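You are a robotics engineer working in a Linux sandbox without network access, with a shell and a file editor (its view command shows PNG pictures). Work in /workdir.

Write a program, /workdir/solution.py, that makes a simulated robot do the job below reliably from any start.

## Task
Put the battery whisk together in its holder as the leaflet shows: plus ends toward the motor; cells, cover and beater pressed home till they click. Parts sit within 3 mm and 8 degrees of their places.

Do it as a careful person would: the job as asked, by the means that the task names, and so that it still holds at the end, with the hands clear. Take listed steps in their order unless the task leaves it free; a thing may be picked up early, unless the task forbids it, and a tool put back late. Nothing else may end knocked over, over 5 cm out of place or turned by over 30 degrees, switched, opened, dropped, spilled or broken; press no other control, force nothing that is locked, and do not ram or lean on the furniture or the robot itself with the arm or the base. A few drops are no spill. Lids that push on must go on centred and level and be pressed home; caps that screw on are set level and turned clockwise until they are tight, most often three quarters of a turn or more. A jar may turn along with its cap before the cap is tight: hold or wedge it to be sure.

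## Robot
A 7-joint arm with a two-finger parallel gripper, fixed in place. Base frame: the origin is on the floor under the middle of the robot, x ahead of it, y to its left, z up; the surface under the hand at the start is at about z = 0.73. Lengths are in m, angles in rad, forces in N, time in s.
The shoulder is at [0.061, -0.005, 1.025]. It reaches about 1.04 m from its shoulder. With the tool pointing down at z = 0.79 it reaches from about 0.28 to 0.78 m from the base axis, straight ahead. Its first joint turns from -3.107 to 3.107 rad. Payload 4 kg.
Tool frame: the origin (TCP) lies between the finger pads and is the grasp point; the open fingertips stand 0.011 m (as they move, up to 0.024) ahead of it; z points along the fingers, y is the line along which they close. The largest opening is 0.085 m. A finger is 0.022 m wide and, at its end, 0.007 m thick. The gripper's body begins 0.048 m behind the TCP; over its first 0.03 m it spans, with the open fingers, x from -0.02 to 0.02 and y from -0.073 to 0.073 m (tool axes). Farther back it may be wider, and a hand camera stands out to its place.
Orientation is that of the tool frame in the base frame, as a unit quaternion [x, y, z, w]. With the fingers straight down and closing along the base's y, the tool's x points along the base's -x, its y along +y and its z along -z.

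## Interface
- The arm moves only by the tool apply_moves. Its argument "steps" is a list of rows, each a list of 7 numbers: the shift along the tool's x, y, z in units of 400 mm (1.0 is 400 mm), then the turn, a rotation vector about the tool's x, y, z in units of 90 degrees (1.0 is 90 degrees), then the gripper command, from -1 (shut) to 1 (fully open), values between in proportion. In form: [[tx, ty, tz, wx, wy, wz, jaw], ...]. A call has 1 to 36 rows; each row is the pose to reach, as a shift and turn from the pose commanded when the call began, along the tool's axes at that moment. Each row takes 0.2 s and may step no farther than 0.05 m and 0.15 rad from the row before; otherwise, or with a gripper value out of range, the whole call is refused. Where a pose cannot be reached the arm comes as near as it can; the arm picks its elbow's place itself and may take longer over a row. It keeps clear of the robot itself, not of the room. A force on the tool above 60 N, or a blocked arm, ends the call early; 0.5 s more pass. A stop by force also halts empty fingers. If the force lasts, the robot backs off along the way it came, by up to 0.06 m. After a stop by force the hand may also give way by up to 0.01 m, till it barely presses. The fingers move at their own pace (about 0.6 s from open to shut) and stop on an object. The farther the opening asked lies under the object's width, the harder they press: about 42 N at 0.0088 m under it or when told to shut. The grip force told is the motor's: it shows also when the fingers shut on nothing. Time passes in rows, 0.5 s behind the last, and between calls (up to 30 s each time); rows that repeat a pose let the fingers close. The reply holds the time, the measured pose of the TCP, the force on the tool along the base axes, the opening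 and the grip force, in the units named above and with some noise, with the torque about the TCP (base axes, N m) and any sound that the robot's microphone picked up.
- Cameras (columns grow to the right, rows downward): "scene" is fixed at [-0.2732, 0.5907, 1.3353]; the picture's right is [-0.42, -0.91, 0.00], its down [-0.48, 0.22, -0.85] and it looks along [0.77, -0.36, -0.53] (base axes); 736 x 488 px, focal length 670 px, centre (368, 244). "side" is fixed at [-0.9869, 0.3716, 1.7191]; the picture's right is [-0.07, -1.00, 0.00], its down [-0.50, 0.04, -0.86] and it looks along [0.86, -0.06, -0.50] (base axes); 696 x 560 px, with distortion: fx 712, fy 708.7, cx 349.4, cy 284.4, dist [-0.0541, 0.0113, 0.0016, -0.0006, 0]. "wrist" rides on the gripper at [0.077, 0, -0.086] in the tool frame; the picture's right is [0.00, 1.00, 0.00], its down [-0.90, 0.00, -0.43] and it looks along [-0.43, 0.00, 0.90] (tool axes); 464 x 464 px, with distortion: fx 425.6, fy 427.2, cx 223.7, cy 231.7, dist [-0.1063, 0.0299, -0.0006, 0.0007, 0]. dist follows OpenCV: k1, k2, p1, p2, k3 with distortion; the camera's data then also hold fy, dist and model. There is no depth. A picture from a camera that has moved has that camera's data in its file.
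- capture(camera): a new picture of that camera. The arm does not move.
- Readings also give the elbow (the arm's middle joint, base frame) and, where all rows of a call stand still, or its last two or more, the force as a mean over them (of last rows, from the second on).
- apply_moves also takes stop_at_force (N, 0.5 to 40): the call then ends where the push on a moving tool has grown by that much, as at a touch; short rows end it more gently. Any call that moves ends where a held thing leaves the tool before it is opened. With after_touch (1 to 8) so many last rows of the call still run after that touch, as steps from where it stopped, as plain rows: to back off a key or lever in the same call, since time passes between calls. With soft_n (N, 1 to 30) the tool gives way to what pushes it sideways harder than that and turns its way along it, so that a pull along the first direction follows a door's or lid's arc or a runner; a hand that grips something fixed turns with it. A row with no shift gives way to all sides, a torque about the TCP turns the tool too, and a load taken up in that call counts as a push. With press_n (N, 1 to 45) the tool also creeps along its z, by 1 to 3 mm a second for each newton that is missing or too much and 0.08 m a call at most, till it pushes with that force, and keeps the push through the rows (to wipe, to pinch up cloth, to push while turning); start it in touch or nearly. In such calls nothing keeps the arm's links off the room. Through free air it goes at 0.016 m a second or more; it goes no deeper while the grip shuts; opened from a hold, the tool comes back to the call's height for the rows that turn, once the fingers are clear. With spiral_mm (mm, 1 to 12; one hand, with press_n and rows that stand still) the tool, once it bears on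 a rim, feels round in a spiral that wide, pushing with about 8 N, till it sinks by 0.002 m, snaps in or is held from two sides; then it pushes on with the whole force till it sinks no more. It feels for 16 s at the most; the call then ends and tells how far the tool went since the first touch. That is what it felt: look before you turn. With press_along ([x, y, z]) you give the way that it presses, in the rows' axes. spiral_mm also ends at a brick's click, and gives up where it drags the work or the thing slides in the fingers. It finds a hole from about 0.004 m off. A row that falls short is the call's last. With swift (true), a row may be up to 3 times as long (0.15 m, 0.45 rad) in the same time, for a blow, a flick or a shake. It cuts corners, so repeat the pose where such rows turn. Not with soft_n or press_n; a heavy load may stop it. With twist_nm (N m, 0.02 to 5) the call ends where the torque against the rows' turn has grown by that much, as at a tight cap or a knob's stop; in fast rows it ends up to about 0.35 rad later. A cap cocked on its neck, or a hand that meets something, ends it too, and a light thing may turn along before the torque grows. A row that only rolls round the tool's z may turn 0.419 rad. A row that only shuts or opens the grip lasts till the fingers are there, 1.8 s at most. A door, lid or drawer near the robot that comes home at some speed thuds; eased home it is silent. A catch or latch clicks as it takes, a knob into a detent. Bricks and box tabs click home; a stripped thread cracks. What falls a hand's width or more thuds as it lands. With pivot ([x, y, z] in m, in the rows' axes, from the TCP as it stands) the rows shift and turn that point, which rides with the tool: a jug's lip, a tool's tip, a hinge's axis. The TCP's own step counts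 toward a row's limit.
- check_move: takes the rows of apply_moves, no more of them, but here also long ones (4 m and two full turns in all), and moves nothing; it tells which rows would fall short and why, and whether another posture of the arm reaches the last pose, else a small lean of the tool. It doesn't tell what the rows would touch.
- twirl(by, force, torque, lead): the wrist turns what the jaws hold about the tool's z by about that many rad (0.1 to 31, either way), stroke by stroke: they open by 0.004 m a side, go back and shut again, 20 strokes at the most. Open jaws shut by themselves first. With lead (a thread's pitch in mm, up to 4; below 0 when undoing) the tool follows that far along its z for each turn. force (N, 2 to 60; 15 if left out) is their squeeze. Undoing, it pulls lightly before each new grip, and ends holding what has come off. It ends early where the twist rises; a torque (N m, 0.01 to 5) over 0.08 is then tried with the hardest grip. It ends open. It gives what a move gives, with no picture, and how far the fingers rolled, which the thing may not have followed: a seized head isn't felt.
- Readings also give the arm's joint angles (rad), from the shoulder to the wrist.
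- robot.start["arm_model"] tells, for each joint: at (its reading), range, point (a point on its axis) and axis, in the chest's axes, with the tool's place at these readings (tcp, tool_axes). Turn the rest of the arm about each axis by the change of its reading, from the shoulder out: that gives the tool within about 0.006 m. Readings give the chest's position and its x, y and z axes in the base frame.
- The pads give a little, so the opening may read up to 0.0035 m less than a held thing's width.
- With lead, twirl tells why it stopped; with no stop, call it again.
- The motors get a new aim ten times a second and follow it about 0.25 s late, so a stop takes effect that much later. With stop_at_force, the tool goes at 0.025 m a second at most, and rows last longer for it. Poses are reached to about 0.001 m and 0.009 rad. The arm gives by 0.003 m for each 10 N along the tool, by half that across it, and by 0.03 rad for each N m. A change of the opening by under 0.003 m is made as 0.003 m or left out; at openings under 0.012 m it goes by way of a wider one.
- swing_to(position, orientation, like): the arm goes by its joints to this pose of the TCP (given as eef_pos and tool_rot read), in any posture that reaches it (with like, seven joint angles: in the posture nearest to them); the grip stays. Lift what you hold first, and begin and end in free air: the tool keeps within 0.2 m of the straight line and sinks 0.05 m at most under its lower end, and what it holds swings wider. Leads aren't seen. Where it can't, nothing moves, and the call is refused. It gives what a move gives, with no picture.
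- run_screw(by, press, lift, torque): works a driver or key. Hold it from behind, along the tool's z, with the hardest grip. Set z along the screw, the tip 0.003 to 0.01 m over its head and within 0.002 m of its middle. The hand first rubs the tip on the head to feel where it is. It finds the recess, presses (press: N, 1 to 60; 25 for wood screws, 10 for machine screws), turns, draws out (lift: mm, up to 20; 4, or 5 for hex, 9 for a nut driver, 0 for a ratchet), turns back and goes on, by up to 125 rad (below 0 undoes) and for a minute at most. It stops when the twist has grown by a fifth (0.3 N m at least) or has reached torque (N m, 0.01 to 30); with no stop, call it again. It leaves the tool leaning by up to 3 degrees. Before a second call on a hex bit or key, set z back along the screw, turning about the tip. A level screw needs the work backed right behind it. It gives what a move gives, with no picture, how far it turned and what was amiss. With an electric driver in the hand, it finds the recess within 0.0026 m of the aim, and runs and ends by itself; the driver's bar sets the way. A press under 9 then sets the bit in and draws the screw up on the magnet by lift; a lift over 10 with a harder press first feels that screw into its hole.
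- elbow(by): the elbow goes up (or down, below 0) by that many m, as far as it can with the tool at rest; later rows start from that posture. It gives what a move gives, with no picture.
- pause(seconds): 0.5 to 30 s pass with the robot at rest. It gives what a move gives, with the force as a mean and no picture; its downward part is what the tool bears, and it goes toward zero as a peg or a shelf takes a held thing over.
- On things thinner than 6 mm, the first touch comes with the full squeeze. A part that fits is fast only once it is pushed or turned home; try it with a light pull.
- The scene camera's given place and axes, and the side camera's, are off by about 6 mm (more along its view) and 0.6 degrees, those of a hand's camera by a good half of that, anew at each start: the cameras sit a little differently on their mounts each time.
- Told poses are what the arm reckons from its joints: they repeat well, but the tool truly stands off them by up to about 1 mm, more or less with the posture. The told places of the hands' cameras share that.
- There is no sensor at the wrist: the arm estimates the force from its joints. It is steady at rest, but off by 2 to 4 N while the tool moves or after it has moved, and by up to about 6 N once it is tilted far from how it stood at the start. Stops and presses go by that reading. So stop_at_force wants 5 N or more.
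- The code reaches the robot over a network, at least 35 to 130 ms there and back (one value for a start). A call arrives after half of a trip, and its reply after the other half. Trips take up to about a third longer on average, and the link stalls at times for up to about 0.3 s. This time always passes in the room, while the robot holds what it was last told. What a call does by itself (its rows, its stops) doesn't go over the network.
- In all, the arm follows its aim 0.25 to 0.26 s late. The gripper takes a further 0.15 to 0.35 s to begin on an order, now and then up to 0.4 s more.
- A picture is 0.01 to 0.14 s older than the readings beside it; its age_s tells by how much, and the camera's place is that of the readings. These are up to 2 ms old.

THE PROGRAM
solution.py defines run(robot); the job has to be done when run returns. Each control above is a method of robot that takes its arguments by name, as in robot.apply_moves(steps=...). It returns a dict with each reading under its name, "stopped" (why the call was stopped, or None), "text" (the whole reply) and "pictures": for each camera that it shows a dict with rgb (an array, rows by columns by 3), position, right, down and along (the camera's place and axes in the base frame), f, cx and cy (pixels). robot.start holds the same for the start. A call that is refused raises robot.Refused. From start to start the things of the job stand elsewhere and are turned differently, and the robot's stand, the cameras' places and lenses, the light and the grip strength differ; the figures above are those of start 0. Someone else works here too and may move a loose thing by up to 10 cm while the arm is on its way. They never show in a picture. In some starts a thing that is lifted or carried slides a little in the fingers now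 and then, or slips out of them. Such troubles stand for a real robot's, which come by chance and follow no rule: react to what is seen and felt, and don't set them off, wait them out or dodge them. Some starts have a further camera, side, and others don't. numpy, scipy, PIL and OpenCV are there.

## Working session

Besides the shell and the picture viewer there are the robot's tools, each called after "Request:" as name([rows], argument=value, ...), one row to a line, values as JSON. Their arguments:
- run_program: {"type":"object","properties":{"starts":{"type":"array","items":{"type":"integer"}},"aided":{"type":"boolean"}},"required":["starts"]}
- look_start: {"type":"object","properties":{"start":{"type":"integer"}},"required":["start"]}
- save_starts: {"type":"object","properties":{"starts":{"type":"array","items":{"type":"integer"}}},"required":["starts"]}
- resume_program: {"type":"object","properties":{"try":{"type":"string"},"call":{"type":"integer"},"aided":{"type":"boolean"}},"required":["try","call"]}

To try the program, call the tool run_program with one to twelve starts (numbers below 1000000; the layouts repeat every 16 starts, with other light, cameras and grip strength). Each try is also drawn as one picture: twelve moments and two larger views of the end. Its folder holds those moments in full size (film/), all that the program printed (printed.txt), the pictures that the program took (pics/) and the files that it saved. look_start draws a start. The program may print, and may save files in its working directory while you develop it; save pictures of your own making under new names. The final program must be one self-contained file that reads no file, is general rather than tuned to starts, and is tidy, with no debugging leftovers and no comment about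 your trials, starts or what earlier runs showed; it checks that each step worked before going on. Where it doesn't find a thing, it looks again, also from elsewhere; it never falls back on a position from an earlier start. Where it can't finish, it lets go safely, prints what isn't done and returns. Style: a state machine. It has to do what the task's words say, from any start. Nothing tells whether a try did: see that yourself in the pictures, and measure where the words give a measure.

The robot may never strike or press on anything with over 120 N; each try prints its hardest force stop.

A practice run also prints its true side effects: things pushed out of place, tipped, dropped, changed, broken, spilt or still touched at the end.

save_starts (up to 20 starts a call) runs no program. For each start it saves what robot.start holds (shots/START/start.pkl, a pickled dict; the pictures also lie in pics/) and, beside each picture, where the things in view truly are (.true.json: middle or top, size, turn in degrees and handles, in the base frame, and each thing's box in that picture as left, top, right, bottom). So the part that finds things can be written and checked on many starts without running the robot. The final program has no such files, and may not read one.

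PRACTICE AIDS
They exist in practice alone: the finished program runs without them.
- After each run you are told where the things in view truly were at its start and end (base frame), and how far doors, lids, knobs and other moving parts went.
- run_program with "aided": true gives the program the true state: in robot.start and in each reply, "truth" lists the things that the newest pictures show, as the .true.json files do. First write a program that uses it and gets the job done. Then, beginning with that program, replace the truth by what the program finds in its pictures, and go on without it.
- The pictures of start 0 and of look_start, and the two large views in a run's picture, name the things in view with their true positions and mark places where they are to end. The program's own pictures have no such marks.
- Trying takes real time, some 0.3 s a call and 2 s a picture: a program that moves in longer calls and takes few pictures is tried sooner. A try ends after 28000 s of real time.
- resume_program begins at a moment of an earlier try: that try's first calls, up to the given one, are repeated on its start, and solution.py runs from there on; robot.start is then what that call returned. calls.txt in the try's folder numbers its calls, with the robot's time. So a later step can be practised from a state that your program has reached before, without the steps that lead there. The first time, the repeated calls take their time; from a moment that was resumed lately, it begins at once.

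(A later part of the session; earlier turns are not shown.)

```bash
cd /workdir && wc -l src/*.py && cat src/g_job.py
```

```text
  198 src/a1_geom.py
   52 src/a2_paint.py
  122 src/b_models.py
  156 src/c1_view.py
  160 src/c2_find.py
   50 src/c3_calib.py
  164 src/d_arm.py
  237 src/e_scene.py
  180 src/f_grips.py
  432 src/g_job.py
 1751 total


# -------------------------------------------------------------------- the job

class State(enum.Enum):
    FIND_HOLDER, SURVEY, TAKE_STOCK, CALIBRATE, CHOOSE, LOCATE, SEARCH, GRIP, PARK, SEAT, PRESS, PUSH_ON, CHECK, \
        RECOVER, LEAVE, DONE = range(16)


class Job:
    """Each state is a method that does its step, checks it and names the next state."""

    def __init__(self, robot):
        self.arm = Arm(robot)
        self.scene = Scene(whisk_parts())
        self.mount, self.calibrated = CAMERA_MOUNT, False
        self.views, self.surveys, self.mishaps = [], 0, 0
        self.part = self.plan = self.held = self.last_seen = None

    def run(self):
        state = State.FIND_HOLDER
        while state is not State.DONE:
            try:
                state = getattr(self, state.name.lower())()
            except Mishap:
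                self.mishaps += 1
                state = State.RECOVER if self.mishaps < 30 else State.LEAVE

    # ------------------------------------------------------ moving and looking

    def travel(self, goal, exact=True):
        """Goes up, across and down, no higher than the things on the way need."""
        arm = self.arm
        relief = self.scene.relief([self.part] if self.held is not None else [], clutter=60 * MM)
        load = None if self.held is None else carry(self.held, self.part.shape.points)
        level = 0.0
        for tool in [arm.aim] + arm.route(arm.aim, goal, 8 * MM):
            room = relief.hand_room(tool, arm.gap, 6)
            if load is not None:
                room = min(room, relief.room(carry(tool, load), 6))
            level = max(level, tool[2, 3] - room + 10 * MM)
        start, end = (shifted(tool, EZ * max(least, level - tool[2, 3])) for tool, least in ((arm.aim, 0), (goal, 4 * MM)))
        if not (arm.go(start, pace=20 * MM) and arm.go(end) and arm.go(goal, pace=20 * MM)):
            if exact or arm.reply['stopped']:
                raise Mishap

    def look(self):
        return View(self.arm.look(), self.mount, self.arm.gap)

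    def look_at(self, target, distance, earlier=()):
        """A view of the target from an easy pose, and from another side than the earlier views."""
        arm, out = self.arm, heading(target - self.arm.shoulder)
        options = []
        for yaw in out + np.arange(-165, 166, 15) * DEG:
            for lean in np.arange(0, 45, 7) * DEG:
                rotation = pointing_down(yaw, np.cross(bearing(out), EZ) * lean)
                ray = rotation @ self.mount[:3, :3] @ unit(np.array([0, -0.1, 1]))
                tool = pose(target - ray * distance - rotation @ self.mount[:3, 3], rotation)
                cost = effort(arm, tool) + lean + 4 * (1 + ray[2]) + 0.15 * abs(arm.roll(tool) - arm.roll_now())
                cost += sum(3 * math.exp(20 * (ray @ unit(target - view.eye) - 1)) for view in earlier)
                options.append((cost, tool, target - np.outer(np.arange(8, 80, 2) * MM, ray)))
        relief = self.scene.relief([self.part], clutter=60 * MM)
        ground = self.scene.relief([self.part])
        _, tool = min(((cost + 3 * (ground.room(line, 5) < 0) + 50 * (relief.hand_room(tool, arm.gap, 10) < 20 * MM), tool)
                       for cost, tool, line in options), key=lambda option: option[0])
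        self.travel(tool, exact=False)
        arm.raise_elbow()
        return self.look()

    def looks_at(self, target, distance, count):
        views = []
        for _ in range(count):
            views.append(self.look_at(target, distance, views))
        return views

    def examine(self):
        """Takes close looks at the part and names the state that its pose calls for."""
        scene, part = self.scene, self.part
        self.last_seen = part.middle
        around = (part.middle, part.shape.radius + 30 * MM)
        self.arm.set_gap(max(self.arm.opening, 50 * MM))
        views = self.looks_at(part.middle, 0.16 + 1.2 * part.shape.radius, 2)
        at = scene.inspect(part, views, around)
        if at is None:
            views = [views[1], self.look_at(part.middle, 0.2 + part.shape.radius, views)]
            at = scene.inspect(part, views, around)
        if at is None:
            part.ruled_out.append(self.last_seen)
            return State.SEARCH
        part.at = at
        off = part.offset(self.seat_of(part))
        note('offset', off)
        far, turned = np.linalg.norm(off[:3] * [1, 1, 0.75]), np.linalg.norm(off[3:])
        if (far < 2.5 * MM and turned < 7 * DEG and (part.push is None or part.presses > 2)) or (far < 6 * MM and part.clicked):
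            part.seated = True
            return State.CHOOSE
        aside = np.linalg.norm(off[:3] * [0.1 if part.shape is CELL else 1, 1, 1])
        if part.push is not None and part.push[2] and aside < 6 * MM and turned < 10 * DEG and part.presses < 3:
            return State.PRESS
        scene.refresh(part, views)
        return State.GRIP

    def look_at_load(self):
        """A view in which the held part is fitted anew, since it may have slid between the pads."""
        view, shape = self.look(), self.part.shape
        sights, axes = self.scene.sights([view], [self.part]), view.tool[:3, :3]
        expected = view.tool @ self.held
        slid = polish(shape, sights, expected, (1, 0, 1, 0, 1, 0), 3, axes)
        flat = [1.5 * MM, 0.15 * MM, 0.5 * MM, 0.002, 0.5 * MM / shape.radius, 0.002]
        cocked = [1.5 * MM, 1 * MM, 0.5 * MM, 1.5 * MM / shape.radius, 0.5 * MM / shape.radius, 0.002]
        fits = []
        for at, spread, bonus in ((expected, flat, 0.2), (expected, cocked, 0), (slid, flat, 0)):
            at = fit_edges(shape, at, [sights[0].pair], spread, axes=axes)
            fits.append(Fit(max(1.0, likelihood(shape, at, sights) + bonus), at))
        best = max(fits, key=lambda fit: fit.merit)
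        note('load', (fits, expected, view))
        if not self.holding():
            raise Mishap
        self.held = inverse(view.tool) @ best.at
        return view

    def holding(self):
        return self.held is not None and -min(3.5 * MM, self.plan.pinch.width / 2) < self.arm.gap - self.plan.pinch.width < 3 * MM

    def seat_of(self, part, shell=None):
        """Where the part belongs; the beater's place depends on how the motor lies."""
        shell = self.scene.holder.at if shell is None else shell
        if part.shape is BEATER:
            motor = next(p for p in self.scene.parts if p.shape is MOTOR)
            off = motor.offset(self.scene.holder.at @ motor.seat)
            shell = shell @ nudged(motor.seat, off * [1, 1, 0, 0, 0, 1]) @ inverse(motor.seat)
        return shell @ part.seat

    def line_up(self):
        """The tool's pose with the part at its seat, from a look past the part at the shell round that seat."""
        part, view = self.part, self.look_at_load()
        others = [(p.shape, p.at) for p in self.scene.parts if p.seated]
        blocked = blocker(view, view.fingers() + others + [(part.shape, view.tool @ self.held)])
        middle, near = view.project(self.seat_of(part)[:3, 3])
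        far = np.linalg.norm(np.dstack(np.meshgrid(*map(np.arange, view.size))) - middle, axis=2)
        blocked[far > (part.shape.radius + 25 * MM) * near * view.focal[0]] = math.inf
        shell = fit_edges(HOLDER, self.scene.holder.at, [(view, blocked)], [1 * MM, 1 * MM, 0.1 * MM, 1e-4, 1e-4, 0.002])
        note('shell', shell)
        return self.seat_of(part, shell) @ inverse(self.held)

    def hover(self, clear):
        self.travel(shifted(self.seat_of(self.part) @ inverse(self.held), clear))

    def lower(self, goal, entry):
        """Lowers the held part from the height at which it enters; false if it comes to stand on something."""
        arm, drop = self.arm, self.part.drop
        arm.home_in(shifted(goal, (entry + 2 * MM) * EZ), -EZ)
        lag = arm.lag
        note('sink', (entry + 2 * MM, True, apart(arm.tool, shifted(goal, (entry + 2 * MM) * EZ)), arm.force))
        for height in np.linspace(entry - 3.5 * MM, drop, math.ceil((entry - drop) / (4 * MM))):
            short = -arm.advance(shifted(goal, height * EZ), lag, 12)[2]
            note('sink', (height, True, apart(arm.tool, shifted(goal, height * EZ)), arm.force))
            if short > 1.5 * MM:
                return height + short < drop + 2.5 * MM
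        return True

    def release(self, spare):
        """Opens the fingers a little and draws them back."""
        arm = self.arm
        self.part.at, self.part.placed, self.held = arm.tool @ self.held, True, None
        arm.set_gap(self.plan.pinch.width + 2 * spare)
        arm.go(arm.aim @ pose(-12 * MM * EZ), pace=6 * MM)
        arm.rise(15 * MM)

    def fallen(self):
        """Where the part that has left the fingers is to be looked for first."""
        at, seat = self.arm.tool @ self.held, self.seat_of(self.part)
        if np.linalg.norm((at - seat)[:2, 3]) < 10 * MM:
            return seat
        return shifted(at, -self.scene.relief([self.part]).room(carry(at, self.part.shape.corners), 0) * EZ)

    def listen(self):
        self.part.clicked |= any(word in sound for sound in self.arm.sounds for word in ('snap', 'click'))
        self.arm.sounds.clear()
        return self.part.clicked

    # ------------------------------------------------------------------ states

    def find_holder(self):
        arm, scene, holder = self.arm, self.scene, self.scene.holder
        arm.straighten(scene.table + 0.39)
        arm.rise(max(0.0, scene.table + 0.33 - arm.tool[2, 3]))
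        first = heading(arm.tool[:3, 3])
        for swing in (None, 0, 28, -28, 56, -56, 84, -84):
            if swing is None:
                views = [self.look()]
            else:
                views = [self.look_at(0.6 * bearing(first + swing * DEG) + EZ * scene.table, 0.45)]
            at = scene.find(holder, views, (0.55 * bearing(heading(views[0].eye)) + EZ * scene.table, 0.6))
            if at is None:
                continue
            views = self.looks_at(at[:3, 3], 0.42, 1)
            at = scene.find(holder, views, (at[:3, 3], 0.3))
            if at is not None and agreement(HOLDER, at, scene.sights(views, [holder])) > 0.3:
                holder.at = at
                return State.SURVEY
        return State.LEAVE

    def survey(self):
        scene = self.scene
        self.surveys += 1
        if self.surveys > 10:
            return State.LEAVE
        self.arm.set_gap(FULL_GAP)
        reach = 1.0 if self.surveys % 2 else 1.25
        spots = [(u, v) for v, us in ((0.09, (-0.3, -0.1, 0.1, 0.3)), (-0.1, (0.3, 0.1, -0.1, -0.3))) for u in us]
        middle = pose([*scene.holder.at[:2, 3], scene.table], scene.holder.at[:3, :3])
        self.views = []
        for u, v in spots:
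            self.views.append(self.look_at(carry(middle, [u * reach, v * reach, 0]), 0.42))
        return State.TAKE_STOCK

    def take_stock(self):
        self.scene.take_stock(self.views)
        return State.CHOOSE if self.calibrated else State.CALIBRATE

    def calibrate(self):
        scene = self.scene
        self.arm.set_gap(0.05)
        views = [self.look_at(scene.holder.at[:3, 3], 0.2)]
        for distance in (0.17, 0.2, 0.17):
            views.append(self.look_at(scene.holder.at[:3, 3], distance, views))
        mount = rough_mount(views)
        for view in views:
            view.camera = view.tool @ mount
        sights = scene.sights(views, [scene.holder] + scene.parts)
        fits = []
        for twin in (np.eye(4), spin(EZ * math.pi)):
            at = polish(HOLDER, sights, scene.holder.at @ twin, (1, 1, 1, 0, 0, 1), 5)
            fits.append(calibrate(views, at, mount))
            for view in views:
                view.camera = view.tool @ mount
        at, mount, quality = max(fits, key=lambda fit: fit[2])
        if quality < 0.6:
            scene.holder.at = None
            return State.FIND_HOLDER
        scene.holder.at, scene.table, self.mount, self.calibrated = at, at[2, 3] - FLOOR, mount, True
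        for view in self.views + views:
            view.camera = view.tool @ mount
        self.views += views
        return State.TAKE_STOCK

    def choose(self):
        self.part = next((part for part in self.scene.parts if not part.seated), None)
        if self.part is None:
            return State.LEAVE
        if self.part.at is None:
            self.part.at = self.seat_of(self.part)
            self.part.ruled_out.clear()
        return State.LOCATE

    def locate(self):
        self.part.tries += 1
        return self.examine() if self.part.tries < 15 else State.LEAVE

    def search(self):
        scene, part = self.scene, self.part
        part.at, part.placed = None, False
        self.arm.set_gap(FULL_GAP)
        views = self.looks_at(self.last_seen, 0.38, 2)
        scene.trace_table(views)
        part.at = scene.find(part, views, (self.last_seen, 0.25))
        return State.SURVEY if part.at is None else State.LOCATE

    def grip(self):
        arm, scene, part = self.arm, self.scene, self.part
        wanted = part is next(p for p in scene.parts if not p.seated)
        plan = self.plan = plan_grip(arm, part, self.seat_of(part) if wanted else None, scene.relief([part]),
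                                     scene.relief([part], clutter=15 * MM))
        note('plan', plan)
        if plan is None:
            near = [p for p in scene.parts if p is not part and not p.seated and p.at is not None and part.distance(p) < 30 * MM]
            self.part = min(near, key=lambda p: p.tries, default=part)
            return State.LOCATE
        part.at = plan.tool @ plan.held
        arm.set_gap(plan.opening)
        self.travel(plan.tool @ pose(-(np.ptp(carry(plan.held, part.shape.corners)[:, 2]).clip(0, 25 * MM) + 12 * MM) * EZ))
        sights = scene.sights([self.look()], [part])
        if agreement(part.shape, part.at, sights) < 0.2:
            return State.LOCATE
        at = fit_edges(part.shape, part.at, [sights[0].pair], [1 * MM, 1 * MM, 0.1 * MM, 1e-4, 1e-4, 0.3 * MM / part.shape.radius])
        note('hover', apart(at, part.at))
        goal = at @ inverse(plan.held)
        short = arm.advance(goal @ pose(-4 * MM * EZ), arm.lag, 8)
        if np.linalg.norm(short[:3]) < 2.5 * MM:
            short = arm.advance(goal, arm.lag - np.r_[EZ, 0, 0, 0] * 1.2 * MM * plan.grazes, 8)
        note('arrived', (True, short))
        if np.linalg.norm(short[:3]) < 2 * MM:
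            arm.set_gap(plan.pinch.width - 10 * MM)
            self.held = plan.held @ np.eye(4)
            self.held[[0, 2], 3] = (inverse(arm.tool) @ at)[[0, 2], 3]
            note('gap', (arm.gap, arm.reply['finger_force'], arm.force))
            if self.holding():
                arm.go(shifted(arm.aim, 8 * MM * EZ), pace=4 * MM)
                part.clicked, part.presses = False, 0
                return State.PARK if plan.up is not None else State.PUSH_ON if part.shape is BEATER else State.SEAT
            self.held = None
            arm.set_gap(plan.opening)
        arm.go(arm.aim @ pose(-25 * MM * EZ), pace=8 * MM)
        return State.LOCATE

    def park(self):
        """Sets the held part down on a free spot, lying better than before."""
        arm, scene, part = self.arm, self.scene, self.part
        up = self.plan.up if self.plan.up is not None else EZ
        relief = scene.relief([part], clutter=30 * MM)
        steps = np.arange(-0.3, 0.31, 0.02)
        spots = np.stack(np.meshgrid(steps, steps, [0]), -1).reshape(-1, 3) + [*scene.holder.at[:2, 3], scene.table]
        spots = [s for s in spots[scene.on_table(spots, part.shape.radius + 50 * MM)] if relief.room(s[None], 30) > -1e-6]
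        foot = (0.3 * MM - (part.shape.corners @ up).min()) * EZ
        poses = [pose(spot + foot, turn(EZ * yaw * DEG) @ turn(between(up, EZ))) for spot in spots for yaw in range(0, 360, 30)]

        def cost(at):
            tool = at @ inverse(self.held)
            return (effort(arm, tool) + effort(arm, righting(part, at)) + 5 * np.linalg.norm(at[:3, 3] - arm.aim[:3, 3])
                    + 0.1 * abs(arm.roll(tool) - arm.roll_now()))

        for at in sorted(poses, key=cost):
            if (relief.room(carry(at, part.shape.points), 25) > 0 and relief.hand_room(righting(part, at), 40 * MM, 6) > 0
                    and relief.hand_room(at @ inverse(self.held), self.plan.opening, 6) > -7 * MM):
                self.travel(shifted(at @ inverse(self.held), 12 * MM * EZ))
                self.look_at_load()
                goal = at @ inverse(self.held)
                arm.home_in(shifted(goal, 4 * MM * EZ), -EZ)
                note('parked', arm.advance(shifted(goal, -1 * MM * EZ), arm.lag, 6))
                self.release(8 * MM)
                return State.CHOOSE
        return State.LEAVE

    def seat(self):
        """Lowers the held part into the shell; where it stands on a rim, looks again and tries beside that."""
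        arm, part = self.arm, self.part
        entry = (15 if part.shape is COVER else 7) * MM
        self.hover((entry + 15 * MM) * EZ)
        arm.sounds.clear()
        for along, across in ((0, 0), (0, 0), (-0.5, 0), (0.5, 0), (-1, 0.6), (1, -0.6), (-0.3, -1), (0.3, 1)):
            goal = shifted(self.line_up(), self.scene.holder.at[:3, :3] @ [along * MM, across * MM, 0])
            if self.lower(goal, entry):
                self.release(4.5 * MM)
                part.at = self.seat_of(part)
                return State.CHECK if part.push is None else State.PRESS
            arm.go(shifted(goal, (entry + 3 * MM) * EZ), pace=5 * MM)
        return State.PARK

    def press(self):
        """Slides the part to its seat with shut fingers and presses it home, harder each time, till it clicks."""
        arm, part = self.arm, self.part
        part.presses += 1
        top = carry(self.seat_of(part), part.shape.corners[:, 2].max() * EZ)
        slide = (self.seat_of(part) - part.at)[:3, 3] * [1, 1, 0]
        along = heading(self.scene.holder.at[:3, 0])
        tools = [pose(top - slide + (tip_length(0) + 9 * MM) * EZ, pointing_down(along + k * math.pi)) for k in (0, 1)]
        arm.set_gap(0)
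        self.travel(min(tools, key=lambda tool: effort(arm, tool) + 0.1 * abs(arm.roll(tool) - arm.roll_now())))
        arm.push(-EZ, 7, 2.4)
        if np.linalg.norm(slide) > 0.8 * MM:
            arm.push(-EZ, 7, 3, slide + 0.7 * MM * unit(slide))
        for force in (20, 30, 42):
            note('press', (force, arm.force, arm.tool[2, 3] - tip_length(0) - top[2], [s for s in arm.sounds if s]))
            if self.listen() or arm.tool[2, 3] - tip_length(0) - top[2] > 5 * MM:
                break
            arm.push(-EZ, force, 2.4)
        note('press', ('end', arm.force, arm.tool[2, 3] - tip_length(0) - top[2], [s for s in arm.sounds if s]))
        arm.rise(25 * MM)
        self.listen()
        return State.CHECK

    def push_on(self):
        """Pushes the held beater on along the motor's shaft till it clicks."""
        arm, part = self.arm, self.part
        out = self.seat_of(part)[:3, 0]
        self.hover(22 * MM * out + 8 * MM * EZ)
        goal = self.line_up()
        arm.sounds.clear()
        arm.home_in(shifted(goal, 17 * MM * out), -out)
        lag = arm.lag
        for ahead in (10 * MM, 3 * MM):
            short = -arm.advance(shifted(goal, ahead * out), lag, 12)[:3] @ out
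            note('slide', (ahead, True, apart(arm.tool, shifted(goal, ahead * out)), arm.force))
            if short > 2 * MM and ahead + short > 9 * MM:
                arm.push(-out, 10, 1, spiral_mm=3)
                note('spiral', (arm.reply['text'], apart(arm.tool, goal)))
                break
        for force in (12, 22, 32):
            if self.listen() or apart(arm.tool, goal)[:3] @ out > 9 * MM:
                break
            arm.push(-out, force, 1.6)
            note('press', (force, arm.force, apart(arm.tool, goal)[:3] @ out, [s for s in arm.sounds if s]))
        if self.listen():
            self.release(6 * MM)
            return State.CHECK
        arm.go(shifted(arm.aim, 22 * MM * out), pace=5 * MM)
        part.tries += 1
        return State.PUSH_ON if part.tries % 3 else State.PARK

    def check(self):
        self.part.at = self.seat_of(self.part)
        return self.examine()

    def recover(self):
        """Gets clear after a stop or a lost part."""
        arm, part = self.arm, self.part
        arm.rise(30 * MM)
        if self.holding():
            return State.PARK
        if self.held is not None:
            part.at, part.placed, self.held = self.fallen(), False, None
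            part.ruled_out.clear()
            return State.LOCATE
        arm.straighten(self.scene.table + 0.39)
        return State.CHOOSE if self.calibrated else State.FIND_HOLDER

    def leave(self):
        """Sets down what is still held, draws the hand back and tells how far the job got."""
        with contextlib.suppress(Mishap):
            if self.holding():
                self.arm.go(shifted(self.arm.aim, (self.scene.table - self.arm.aim[2, 3]) * EZ), pace=5 * MM, stop_at_force=6)
                self.release(6 * MM)
        self.arm.rise(0.05)
        faults = [f'the {part.name} is not in place' if not part.seated else f'the {part.name} was not heard to click'
                  for part in self.scene.parts if not part.seated or (part.push is not None and not part.clicked)]
        print('Not done: ' + '; '.join(faults) + '.' if faults else 'The whisk is put together.')
        return State.DONE


def run(robot):
    Job(robot).run()
```

```bash
cd /workdir && cat src/e_scene.py src/f_grips.py
```

```text
# ------------------------------------------------------------------ the scene

UPRIGHT = np.eye(3)[None]
QUARTER_TURNS = Rotation.create_group('O').as_matrix()
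SLIDING = (1, 1, 0, 0, 0, 1)
TUMBLING = (1, 1, 0.5, 0.4, 0.4, 1)
Fit = namedtuple('Fit', 'merit at')


@functools.lru_cache(32)
def hand_cloud(gap):
    """Points on the edges of the fingers, close together, and of the rest of the hand, farther apart."""
    linkage = linkage_solids(gap)
    return (Shape(pad_solids(gap) + linkage[::2], 2.5 * MM).points,
            Shape(linkage[1::2] + wrist_solids(), 14 * MM).points)


class Relief:
    """The height of the known things over a grid of 1 mm."""

    SIZE, UNIT = 1400, 0.05 * MM

    def __init__(self, centre, table, items):
        self.corner, self.table = centre[:2] - self.SIZE / 2 * MM, table
        self.top = np.zeros((self.SIZE,) * 2, np.int16)
        self.swollen = {}
        for shape, at in items:
            for solid in shape.solids:
                cells = self.cells(carry(at, solid.corners))
                window = tuple(slice(max(c.min() - 1, 0), c.max() + 2) for c in cells)
                x, y = (np.arange(self.SIZE)[w] * MM + c for w, c in zip(window, self.corner))
                normals = solid.planes[:, :3] @ at[:3, :3].T
                a, b, c, d = np.column_stack([normals, solid.planes[:, 3] - normals @ at[:3, 3]]).T[..., None, None]
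                flank = 0.4 * MM * np.hypot(a, b)
                heights = -(a * x[:, None] + b * y + d - flank) / np.where(np.abs(c) < 1e-6, 1e-6, c)
                upward = c[:, 0, 0] > -1e-6
                high, low = heights[upward].min(0), heights[~upward].max(0)
                self.top[window] = np.maximum(self.top[window], np.where(high > low, high - table, 0) / self.UNIT)

    def cells(self, points):
        return tuple(np.rint((points[..., k] - self.corner[k]) / MM).astype(int).clip(0, self.SIZE - 1) for k in (0, 1))

    def room(self, points, margin):
        """How far the points could sink, keeping a margin of so many mm to the sides; below zero, an overlap."""
        if margin not in self.swollen:
            self.swollen[margin] = (cv2.dilate if margin > 0 else cv2.erode)(self.top, disc(2 * abs(margin)))
        return float((points[:, 2] - self.table - self.swollen[margin][self.cells(points)] * self.UNIT).min())

    def hand_room(self, tool, gap, margin):
        fingers, body = hand_cloud(round(gap, 3))
        return min(self.room(carry(tool, fingers), margin), self.room(carry(tool, body), margin + 7) - 5 * MM)


class Thing:
    """Something on the table, with the paint that gives it away and its pose as last seen."""

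    def __init__(self, name, shape, paint):
        self.name, self.shape, self.paint = name, shape, paint
        self.at = None
        self.placed = False
        self.ruled_out = []

    @property
    def middle(self):
        return carry(self.at, (self.shape.corners.min(0) + self.shape.corners.max(0)) / 2)

    def distance(self, other):
        return other.shape.depth(carry(inverse(other.at) @ self.at, self.shape.points)).min()


class Scene:
    """What is known of the table and the things on it."""

    def __init__(self, parts):
        self.holder = Thing('holder', HOLDER, 'red')
        self.props = [Thing('leaflet', LEAFLET, 'paper'), Thing('cell board', BOARD, 'brown'),
                      Thing('notched rest', REST, 'brown')]
        self.parts = parts
        self.table = 0.73
        self.outline = None
        self.wood = np.zeros((0, 3))
        self.clutter = np.zeros((0, 3))

    def items(self, but=()):
        return [(t.shape, t.at) for t in [self.holder] + self.props + self.parts if t.at is not None and t not in but]

    def sights(self, views, but=()):
        return [Sight(view, self.items(but), self.table, self.outline) for view in views]

    def relief(self, but=(), clutter=0.0):
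        """Heights of all but the named things; what was seen but isn't known counts as so high."""
        relief = Relief(np.zeros(3) if self.holder.at is None else self.holder.at[:3, 3], self.table, self.items(but))
        marks = np.zeros_like(relief.top)
        marks[relief.cells(self.clutter)] = clutter / relief.UNIT
        np.maximum(relief.top, cv2.dilate(marks, square(5)), out=relief.top)
        return relief

    def trace_table(self, views):
        wood = np.vstack([self.wood] + [bare_wood(view, self.table) for view in views])
        if len(wood) > 3:
            hull = ConvexHull(wood[:, :2])
            self.wood, self.outline = wood[hull.vertices], hull.equations

    def on_table(self, points, margin):
        return (points[..., :2] @ self.outline[:, :2].T + self.outline[:, 2]).max(-1) < -margin

    def clash(self, thing, at):
        """The share of the thing that would be deep inside the table or another thing."""
        points = carry(at, thing.shape.skin[0][:300])
        depths = [points[:, 2] - self.table] + [shape.depth(carry(inverse(there), points))
                                                for shape, there in self.items([thing])]
        return (np.min(depths, axis=0) < -3 * MM).mean()

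    def candidates(self, thing, sights, around):
        loose = thing in self.parts
        return [at for _, at in hunt(thing.shape, thing.paint, thing.shape.stances if loose else UPRIGHT, sights,
                                     around, TUMBLING if loose else SLIDING)]

    def sites(self, thing, sights, around):
        """Spots where the views agree on a patch of the thing's paint and of its width, the clearest first."""
        shape, paint, pitch = thing.shape, PAINTS.index(thing.paint), 2.5 * MM
        painted = shape.skin[0][shape.skin[2] == paint]
        steps = np.arange(-around[1], around[1], pitch)
        spots = np.stack(np.meshgrid(steps, steps, [0]), -1)[:, :, 0] + [*around[0][:2], self.table]
        spots[..., 2] += painted[:, 2].mean() - shape.corners[:, 2].min()
        if thing in self.parts:
            relief = self.relief([thing])
            spots[..., 2] += relief.top[relief.cells(spots)] * relief.UNIT
        votes = sum(sample(np.dstack([np.maximum(sight.gain[paint], 0) * np.float32(0.01), ~sight.void]),
                           sight.view.project(spots)[0]) for sight in sights)
        share, blur = votes[..., 0] / (votes[..., 1] + 0.7), np.ptp(painted, axis=0)[:2].clip(12 * MM).min() / pitch / 3
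        patch = cv2.GaussianBlur(share, (0, 0), blur) - 1.5 * cv2.GaussianBlur(share, (0, 0), 3 * blur)
        for point in thing.ruled_out:
            patch[np.linalg.norm((spots - point)[..., :2], axis=-1) < 15 * MM] = 0
        while patch.max() > 0.01:
            spot = spots[np.unravel_index(patch.argmax(), patch.shape)]
            patch[np.linalg.norm((spots - spot)[..., :2], axis=-1) < shape.radius + 10 * MM] = 0
            yield spot, shape.radius + 15 * MM

    def find(self, thing, views, around):
        """The thing's rough pose in the views, within around = (point, radius), or None."""
        sights, best = self.sights(views, [thing]), Fit(0.25, None)
        for site in [around] if thing.shape is LEAFLET else itertools.islice(self.sites(thing, sights, around), 6):
            for at in self.candidates(thing, sights, site)[:4]:
                merit = agreement(thing.shape, at, sights, 0.3) - 3 * self.clash(thing, at)
                best = max(best, Fit(merit, at), key=lambda fit: fit.merit)
            note('site', (thing.name, site[0], best.merit))
            if best.merit > 0.5:
                break
        if best.at is not None and thing in self.props:
            return polish(thing.shape, sights, best.at, SLIDING, thing.shape.radius / MM / 20)
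        return best.at

    def inspect(self, part, views, around):
        """The part's exact pose in close views, or None unless every one of them shows it there."""
        shape, sights, relief = part.shape, self.sights(views, [part]), self.relief([part])
        found = self.candidates(part, sights, around) + [part.at]
        rotations = np.concatenate([[at[:3, :3] for at in found], found[0][:3, :3] @ QUARTER_TURNS])
        places = np.array([at[:3, 3] for at in found] + [found[0][:3, 3]] * len(QUARTER_TURNS))
        found = evolve(shape, sights, rotations, places, TUMBLING, [(36, 40, 1.5, 300), (16, 40, 0.7, 600)])
        pairs = [sight.pair for sight in sights]

        def weigh(rough, trust=0.0):
            free = fit_edges(shape, rough, pairs, [2 * MM] * 3 + [2 * MM / shape.radius] * 3)
            rested = self.rested(part, free, pairs, relief) + self.rested(part, rough, pairs, relief)
            for at, bonus in [(free, 0)] + rested:
                sunk = max(0.0, self.table - carry(at, shape.corners)[:, 2].min() - 1 * MM) / MM
                yield Fit(likelihood(shape, at, sights) + trust + bonus - 3 * self.clash(part, at) - 0.15 * sunk, at)

        fits = [fit for score, at in found if score > 0.6 * found[0][0] > 0 for fit in weigh(at)]
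        fits += weigh(part.at, 0.15 * part.placed)
        best = max(fits, key=lambda fit: fit.merit)
        fits += [fit for axis in (EX, EY, EZ) for fit in weigh(best.at @ spin(axis * math.pi))]
        best = max(fits, key=lambda fit: fit.merit)
        if shape is COVER:
            ends = [Fit(agreement(shape, at, sights, 1) + 0.12 * part.placed * (at[:3, 0] @ part.at[:3, 0]), at)
                    for at in (best.at, best.at @ spin(EZ * math.pi))]
            note('ends', np.array([fit.merit for fit in ends]))
            best = Fit(best.merit, max(ends, key=lambda fit: fit.merit).at)
            note('best', fits.append(Fit(best.merit + 1e-6, best.at)))
        note('fits', fits)
        note('each', np.array([likelihood(shape, best.at, [sight]) for sight in sights]))
        if best.merit > 1 and all(likelihood(shape, best.at, [sight]) > 0.6 for sight in sights):
            return best.at
        return None

    @staticmethod
    def rested(part, at, pairs, relief):
        """The pose fitted anew as lying flat on what is under it, if it nearly does, and how likely that is."""
        shape, up = part.shape, at[2, :3]
        up = max([unit(up * [0, 1, 1])] if part.round else shape.stances[:, 2], key=lambda stance: stance @ up)
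        swing = between(at[:3, :3] @ up, EZ)
        moved = np.linalg.norm(np.cross(swing, shape.corners @ at[:3, :3].T), axis=1).max()
        at = nudged(at, np.r_[0, 0, 0, swing])
        sink = relief.room(carry(at, np.vstack([shape.skin[0], shape.corners])), -2)
        if moved > 4 * MM or abs(sink) > 4 * MM:
            return []
        spread = [1 * MM, 1 * MM, 0.05 * MM, 1e-5, 1e-5, 1 * MM / shape.radius]
        return [(fit_edges(shape, shifted(at, -sink * EZ), pairs, spread, (3, 2, 1.5)),
                 0.2 if part.tilt(up) < 0.1 else 0.08)]

    def refresh(self, part, views):
        """Fits the part's neighbours anew in its close views, and notes what else lies round it."""
        for thing in self.props + [p for p in self.parts if not p.seated and p is not part]:
            if thing.at is None or thing.shape is LEAFLET or part.distance(thing) > 40 * MM:
                continue
            if thing in self.props:
                pairs = [sight.pair for sight in self.sights(views, [thing])]
                thing.at = fit_edges(thing.shape, thing.at, pairs, [2 * MM, 2 * MM, 1e-5, 1e-5, 1e-5, 0.02])
            elif (at := self.inspect(thing, views, (thing.middle, thing.shape.radius))) is not None:
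                thing.at = at
        old, new = self.clutter, self.leftovers(views)
        self.clutter = np.vstack([old[np.linalg.norm(old - part.middle, axis=1) > 70 * MM],
                                  new[np.linalg.norm(new - part.middle, axis=1) < 70 * MM]])

    def take_stock(self, views):
        """Finds all that is not yet in the shell, the big things first, and notes what is left over."""
        self.trace_table(views)
        things = self.props + sorted((p for p in self.parts if not p.seated), key=lambda p: -p.shape.radius)
        for thing in things:
            thing.at, thing.placed = None, False
        for thing in things:
            thing.at = self.find(thing, views, (self.holder.at[:3, 3], 0.45 if thing in self.props else 0.6))
        self.clutter = self.leftovers(views)

    def leftovers(self, views):
        """Spots on the table that most views show as covered by something unknown."""
        steps = np.arange(-0.7, 0.7, 4 * MM)
        spots = np.stack(np.meshgrid(steps, steps, [0]), -1).reshape(-1, 3) + [*self.holder.at[:2, 3], self.table]
        spots = spots[self.on_table(spots, 8 * MM)]
        votes = np.zeros(len(spots))
        for sight in self.sights(views):
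            verdict = np.float32(np.where(sight.strange, 1, -1.5 * (~sight.void & (sight.near == 0))))
            votes += sample(verdict, sight.view.project(spots)[0], cv2.INTER_NEAREST)
        return spots[votes > 0]


# ------------------------------------------------------------ choosing a grip

class Pinch:
    """A way to take a part between the pads. Sizes are in mm, in the part's frame.

    The pads close along axis on a face between the corners low and high, and the fingertips go at most
    depth beyond centre. So many square mm of the face between the pads are enough for a firm hold.
    A thin plate pops out unless the pads reach at least overlap past its edge.
    """

    def __init__(self, axis, width, low, high, depth, enough, seats=True, centre=(0, 0, 0), overlap=0):
        self.axis, self.width, self.depth, self.overlap = np.eye(3)[axis], width * MM, depth * MM, overlap * MM
        self.enough, self.seats, self.centre = enough, seats, np.array(centre) * MM
        steps = [np.linspace(a, b, round(b - a) + 1) for a, b in zip(low, high)]
        self.face = np.stack(np.meshgrid(*steps), -1).reshape(-1, 3) * MM

    def grips(self):
        """The deepest poses of the tool, in the part's frame."""
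        for pitch in np.arange(0, 360, 7.5) * DEG:
            ahead = turn(self.axis * pitch) @ (EX if self.axis[2] else -EZ)
            side = np.cross(self.axis, ahead)
            across = (self.face - self.centre) @ side
            step = max(1.25 * MM, np.ptp(across) / 16)
            for slide in step * np.arange(round((across.min() - 5 * MM) / step), round((across.max() + 5 * MM) / step) + 1):
                place = self.centre + side * slide + ahead * (self.depth - tip_length(self.width))
                for sign in (1, -1):
                    yield pose(place, np.column_stack([side * sign, self.axis * sign, ahead]))

    def bite(self, grip, doubt=0.3 * MM):
        """One for a firm hold, zero for none, if the pads may stand off by doubt."""
        x, _, z = carry(inverse(grip), self.face).T
        behind = (tip_length(self.width) - TIP_SLACK - doubt - z)[np.abs(x) < PAD_HALF - TIP_SLACK / 2 - doubt]
        return min(1.0, (behind > 0).sum() / self.enough) * (behind > self.overlap).any()


class Part(Thing):
    """A part of the whisk: its seat in the holder's frame, the poses that look the same, and how to take it."""

    def __init__(self, name, shape, paint, seat, twins, pinches, drop=0, push=None):
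        super().__init__(name, shape, paint)
        self.seat, self.twins, self.pinches = pose(np.array(seat) * MM), twins, pinches
        self.drop, self.push = drop * MM, push
        self.round = len(twins) > 2
        self.seated = self.clicked = False
        self.tries = self.presses = 0

    def grips(self):
        return [(pinch, grip, bite) for pinch in self.pinches for grip in pinch.grips()
                if (bite := pinch.bite(grip)) > 0.1]

    def nearest_twin(self, at, like):
        """The look-alike of the pose that is turned least from the given rotation."""
        if self.round:
            local = at[:3, :3].T @ like
            return at @ spin(EX * math.atan2(local[2, 1] - local[1, 2], local[1, 1] + local[2, 2]))
        return max((at @ twin for twin in self.twins), key=lambda t: (t[:3, :3] * like).sum())

    def offset(self, seat):
        """How far the part lies from the seat, and how far it is turned, in the seat's axes."""
        return apart(inverse(seat) @ self.nearest_twin(self.at, seat[:3, :3]), np.eye(4))

    def tilt(self, up):
        """How far the part is from lying as it will in the shell, if this is its upward direction."""
        if self.round:
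            return abs(math.asin(np.clip(up[0], -1, 1)))
        return math.acos(np.clip(max(twin[:3, 2] @ up for twin in self.twins), -1, 1))


def whisk_parts():
    """The parts in the leaflet's order."""
    same = [np.eye(4)]
    rolls = [spin(EX * a * DEG) for a in np.arange(-180, 180, 10)]
    contact = [Pinch(0, 3, (0, -9.5, -8), (0, 9.5, 8), -4.7, 30, centre=(0, 0, -0.45), overlap=3.3),
               Pinch(1, 19, (-1.5, 0, -8), (1.5, 0, 8), 6, 30, False),
               Pinch(2, 16, (-1.5, -9.5, 0), (1.5, 9.5, 0), 6, 30, False)]
    switch = [Pinch(0, 12, (0, -10, -7), (0, 10, 7), 3, 70), Pinch(1, 20, (-6, 0, -7), (6, 0, 7), 3, 70)]
    motor = [Pinch(1, 20, (-12.5, 0, 0), (12.5, 0, 0), 3.5, 17),
             Pinch(2, 15, (-12.5, -6, 0), (12.5, 6, 0), 3, 100, False),
             Pinch(0, 25, (0, -6, -7), (0, 6, 7), -2.2, 35, False)]
    cell = [Pinch(1, 14, (-25, 0, 0), (23, 0, 0), 3.5, 17), Pinch(0, 50, (0, -2, -2), (0, 2, 2), 4, 20, False)]
    cover = [Pinch(1, 28, (-81, 0, -8), (81, 0, 8), 5, 190), Pinch(2, 16, (-81, -14, 0), (81, 14, 0), 10, 300, False)]
    beater = [Pinch(1, 11.5, (-12, 0, 0), (12, 0, 0), 4, 14)]
    return [Part('spring contact', CONTACT, 'brass', (-75.4, 0, 8), same, contact),
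            Part('switch block', SWITCH, 'black', (43.7, 0, 7), same + [spin(EZ * math.pi)], switch),
            Part('motor', MOTOR, 'steel', (65.2, 0, 7.5), same + [spin(EX * math.pi)], motor, 3),
            Part('front cell', CELL, 'blue', (8.8, 0, 7.1), rolls, cell, 3.5, -EZ),
            Part('rear cell', CELL, 'blue', (-42.5, 0, 7.1), rolls, cell, 3.5, -EZ),
            Part('cover', COVER, 'red', (0, 0, 10.5), same, cover, 2.5, -EZ),
            Part('beater', BEATER, 'black', (94.7, 0, 7.5), rolls, beater, 0, -EX)]


Plan = namedtuple('Plan', 'cost pinch tool opening held up grazes')
STEEPEST = 56 * DEG


def lean_of(tool):
    return math.acos(np.clip(-tool[2, 2], -1, 1))


def effort(arm, tool):
    """What it costs to have the tool stand so."""
    strain = arm.strain(tool)
    return (math.inf if strain > 1 else 4 * max(0.0, strain - 0.4) ** 2) + 1.5 * max(0.0, abs(arm.roll(tool)) - 2.3)


def parked_way(part, ahead):
    """The part's upward direction for setting it down, if the fingers point along ahead; and its cost."""
    ups = [-unit(ahead * [0, 1, 1])] if part.round else part.shape.stances[:, 2]
    ways = []
    for up in ups:
        swing = between(up, -ahead)
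        lean = np.linalg.norm(swing)
        excess = max(0.0, lean - STEEPEST)
        if excess < (36 * DEG if part.shape is COVER else 1e-9):
            ways.append((10 + 5 * part.tilt(up) + lean ** 2 + 3 * excess, turn(unit(swing) * excess) @ up))
    return min(ways, key=lambda way: way[0], default=(math.inf, None))


def foot_room(part, grip, gap, up):
    """How far the fingers stay above a table on which the part is set down with this side up."""
    return (carry(grip, hand_cloud(round(gap, 3))[0]) @ up).min() - (part.shape.corners @ up).min()


def righting(part, at):
    """About how the hand has to stand over the part in order to turn it upright."""
    side = heading(max((at[:3, :3] @ twin[:3, 2] for twin in part.twins), key=lambda top: top[2]))
    lean = np.cross(EZ, bearing(side)) * min(0.6 * part.tilt(at[2, :3]), STEEPEST)
    return pose(at[:3, 3] + 12 * MM * EZ, pointing_down(side + math.pi, lean)) @ pose(-25 * MM * EZ)


def plan_grip(arm, part, seat, relief, cautious):
    """The best grip that brings the part to its seat or, failing that, to a better rest on the table.

    cautious is the relief with unknown things counted in. The plan's up is None if it goes to the seat;
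    it grazes if the fingertips have to touch what the part lies on.
    """
    def drawn_back(grip, opening, margin, clear):
        for _ in range(4):
            rooms = [relief.hand_room(at @ grip, gap, margin) - clear for gap in (opening, pinch.width)]
            if up is None:
                room, slope = relief.hand_room(seat @ grip, pinch.width + 6 * MM, 1) - 0.7 * MM + part.drop, -grip[2, 2]
            else:
                room, slope = foot_room(part, grip, pinch.width, up) - clear, -grip[:3, 2] @ up
            step = min(min(rooms) / math.cos(lean_of(at @ grip)), room / slope)
            if step > -0.1 * MM:
                return grip
            grip = grip @ pose(EZ * step)
        return None

    ways = functools.cache(lambda ahead: parked_way(part, np.array(ahead)))
    options = []
    for twin in part.twins:
        at = part.at @ twin
        for pinch, grip, bite in part.grips:
            down = -at[2, :3] @ grip[:3, 2]
            if down < math.cos(STEEPEST) or abs(at[2, :3] @ grip[:3, 1]) > 0.6:
                continue
            cost = math.acos(min(down, 1)) ** 2 + 2 * (at[2, :3] @ grip[:3, 1]) ** 2 + abs(grip[:3, 3] @ grip[:3, 0]) / 0.05
            if seat is not None and pinch.seats and grip[2, 2] < -math.cos(31 * DEG):
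                options.append((cost + 6 * lean_of(grip) ** 2, bite, at, pinch, grip, None))
            extra, up = ways(tuple(grip[:3, 2].round(6)))
            options.append((cost + extra, bite, at, pinch, grip, up))
    best, limit = None, math.inf
    for cost, bite, at, pinch, deepest, up in sorted(options, key=lambda o: o[0] + 5 * (1 - o[1]) ** 2):
        if cost + 5 * (1 - bite) ** 2 >= limit:
            break
        cost += effort(arm, at @ deepest) + (effort(arm, seat @ deepest) if up is None else 0)
        for (spare, margin, extra), grazes in itertools.product(((8, 3, 0), (4.5, 2, 0.6), (2.2, 1, 1.8)), (False, True)):
            opening, extra = pinch.width + 2 * spare * MM, extra + grazes
            if cost + extra + 5 * (1 - bite) ** 2 >= limit:
                continue
            grip = drawn_back(deepest, opening, margin, -TIP_SLACK if grazes else 0.8 * MM)
            if grip is not None and (hold := pinch.bite(grip, (0.3 if grazes else 1) * MM)) > 0.1:
                total = cost + extra + 5 * (1 - hold) ** 2 + 3 * (cautious.hand_room(at @ grip, opening, 1) < -1.5 * MM)
                if total < limit:
                    best, limit = Plan(total, pinch, at @ grip, opening, inverse(grip), up, grazes), total
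    return best
```

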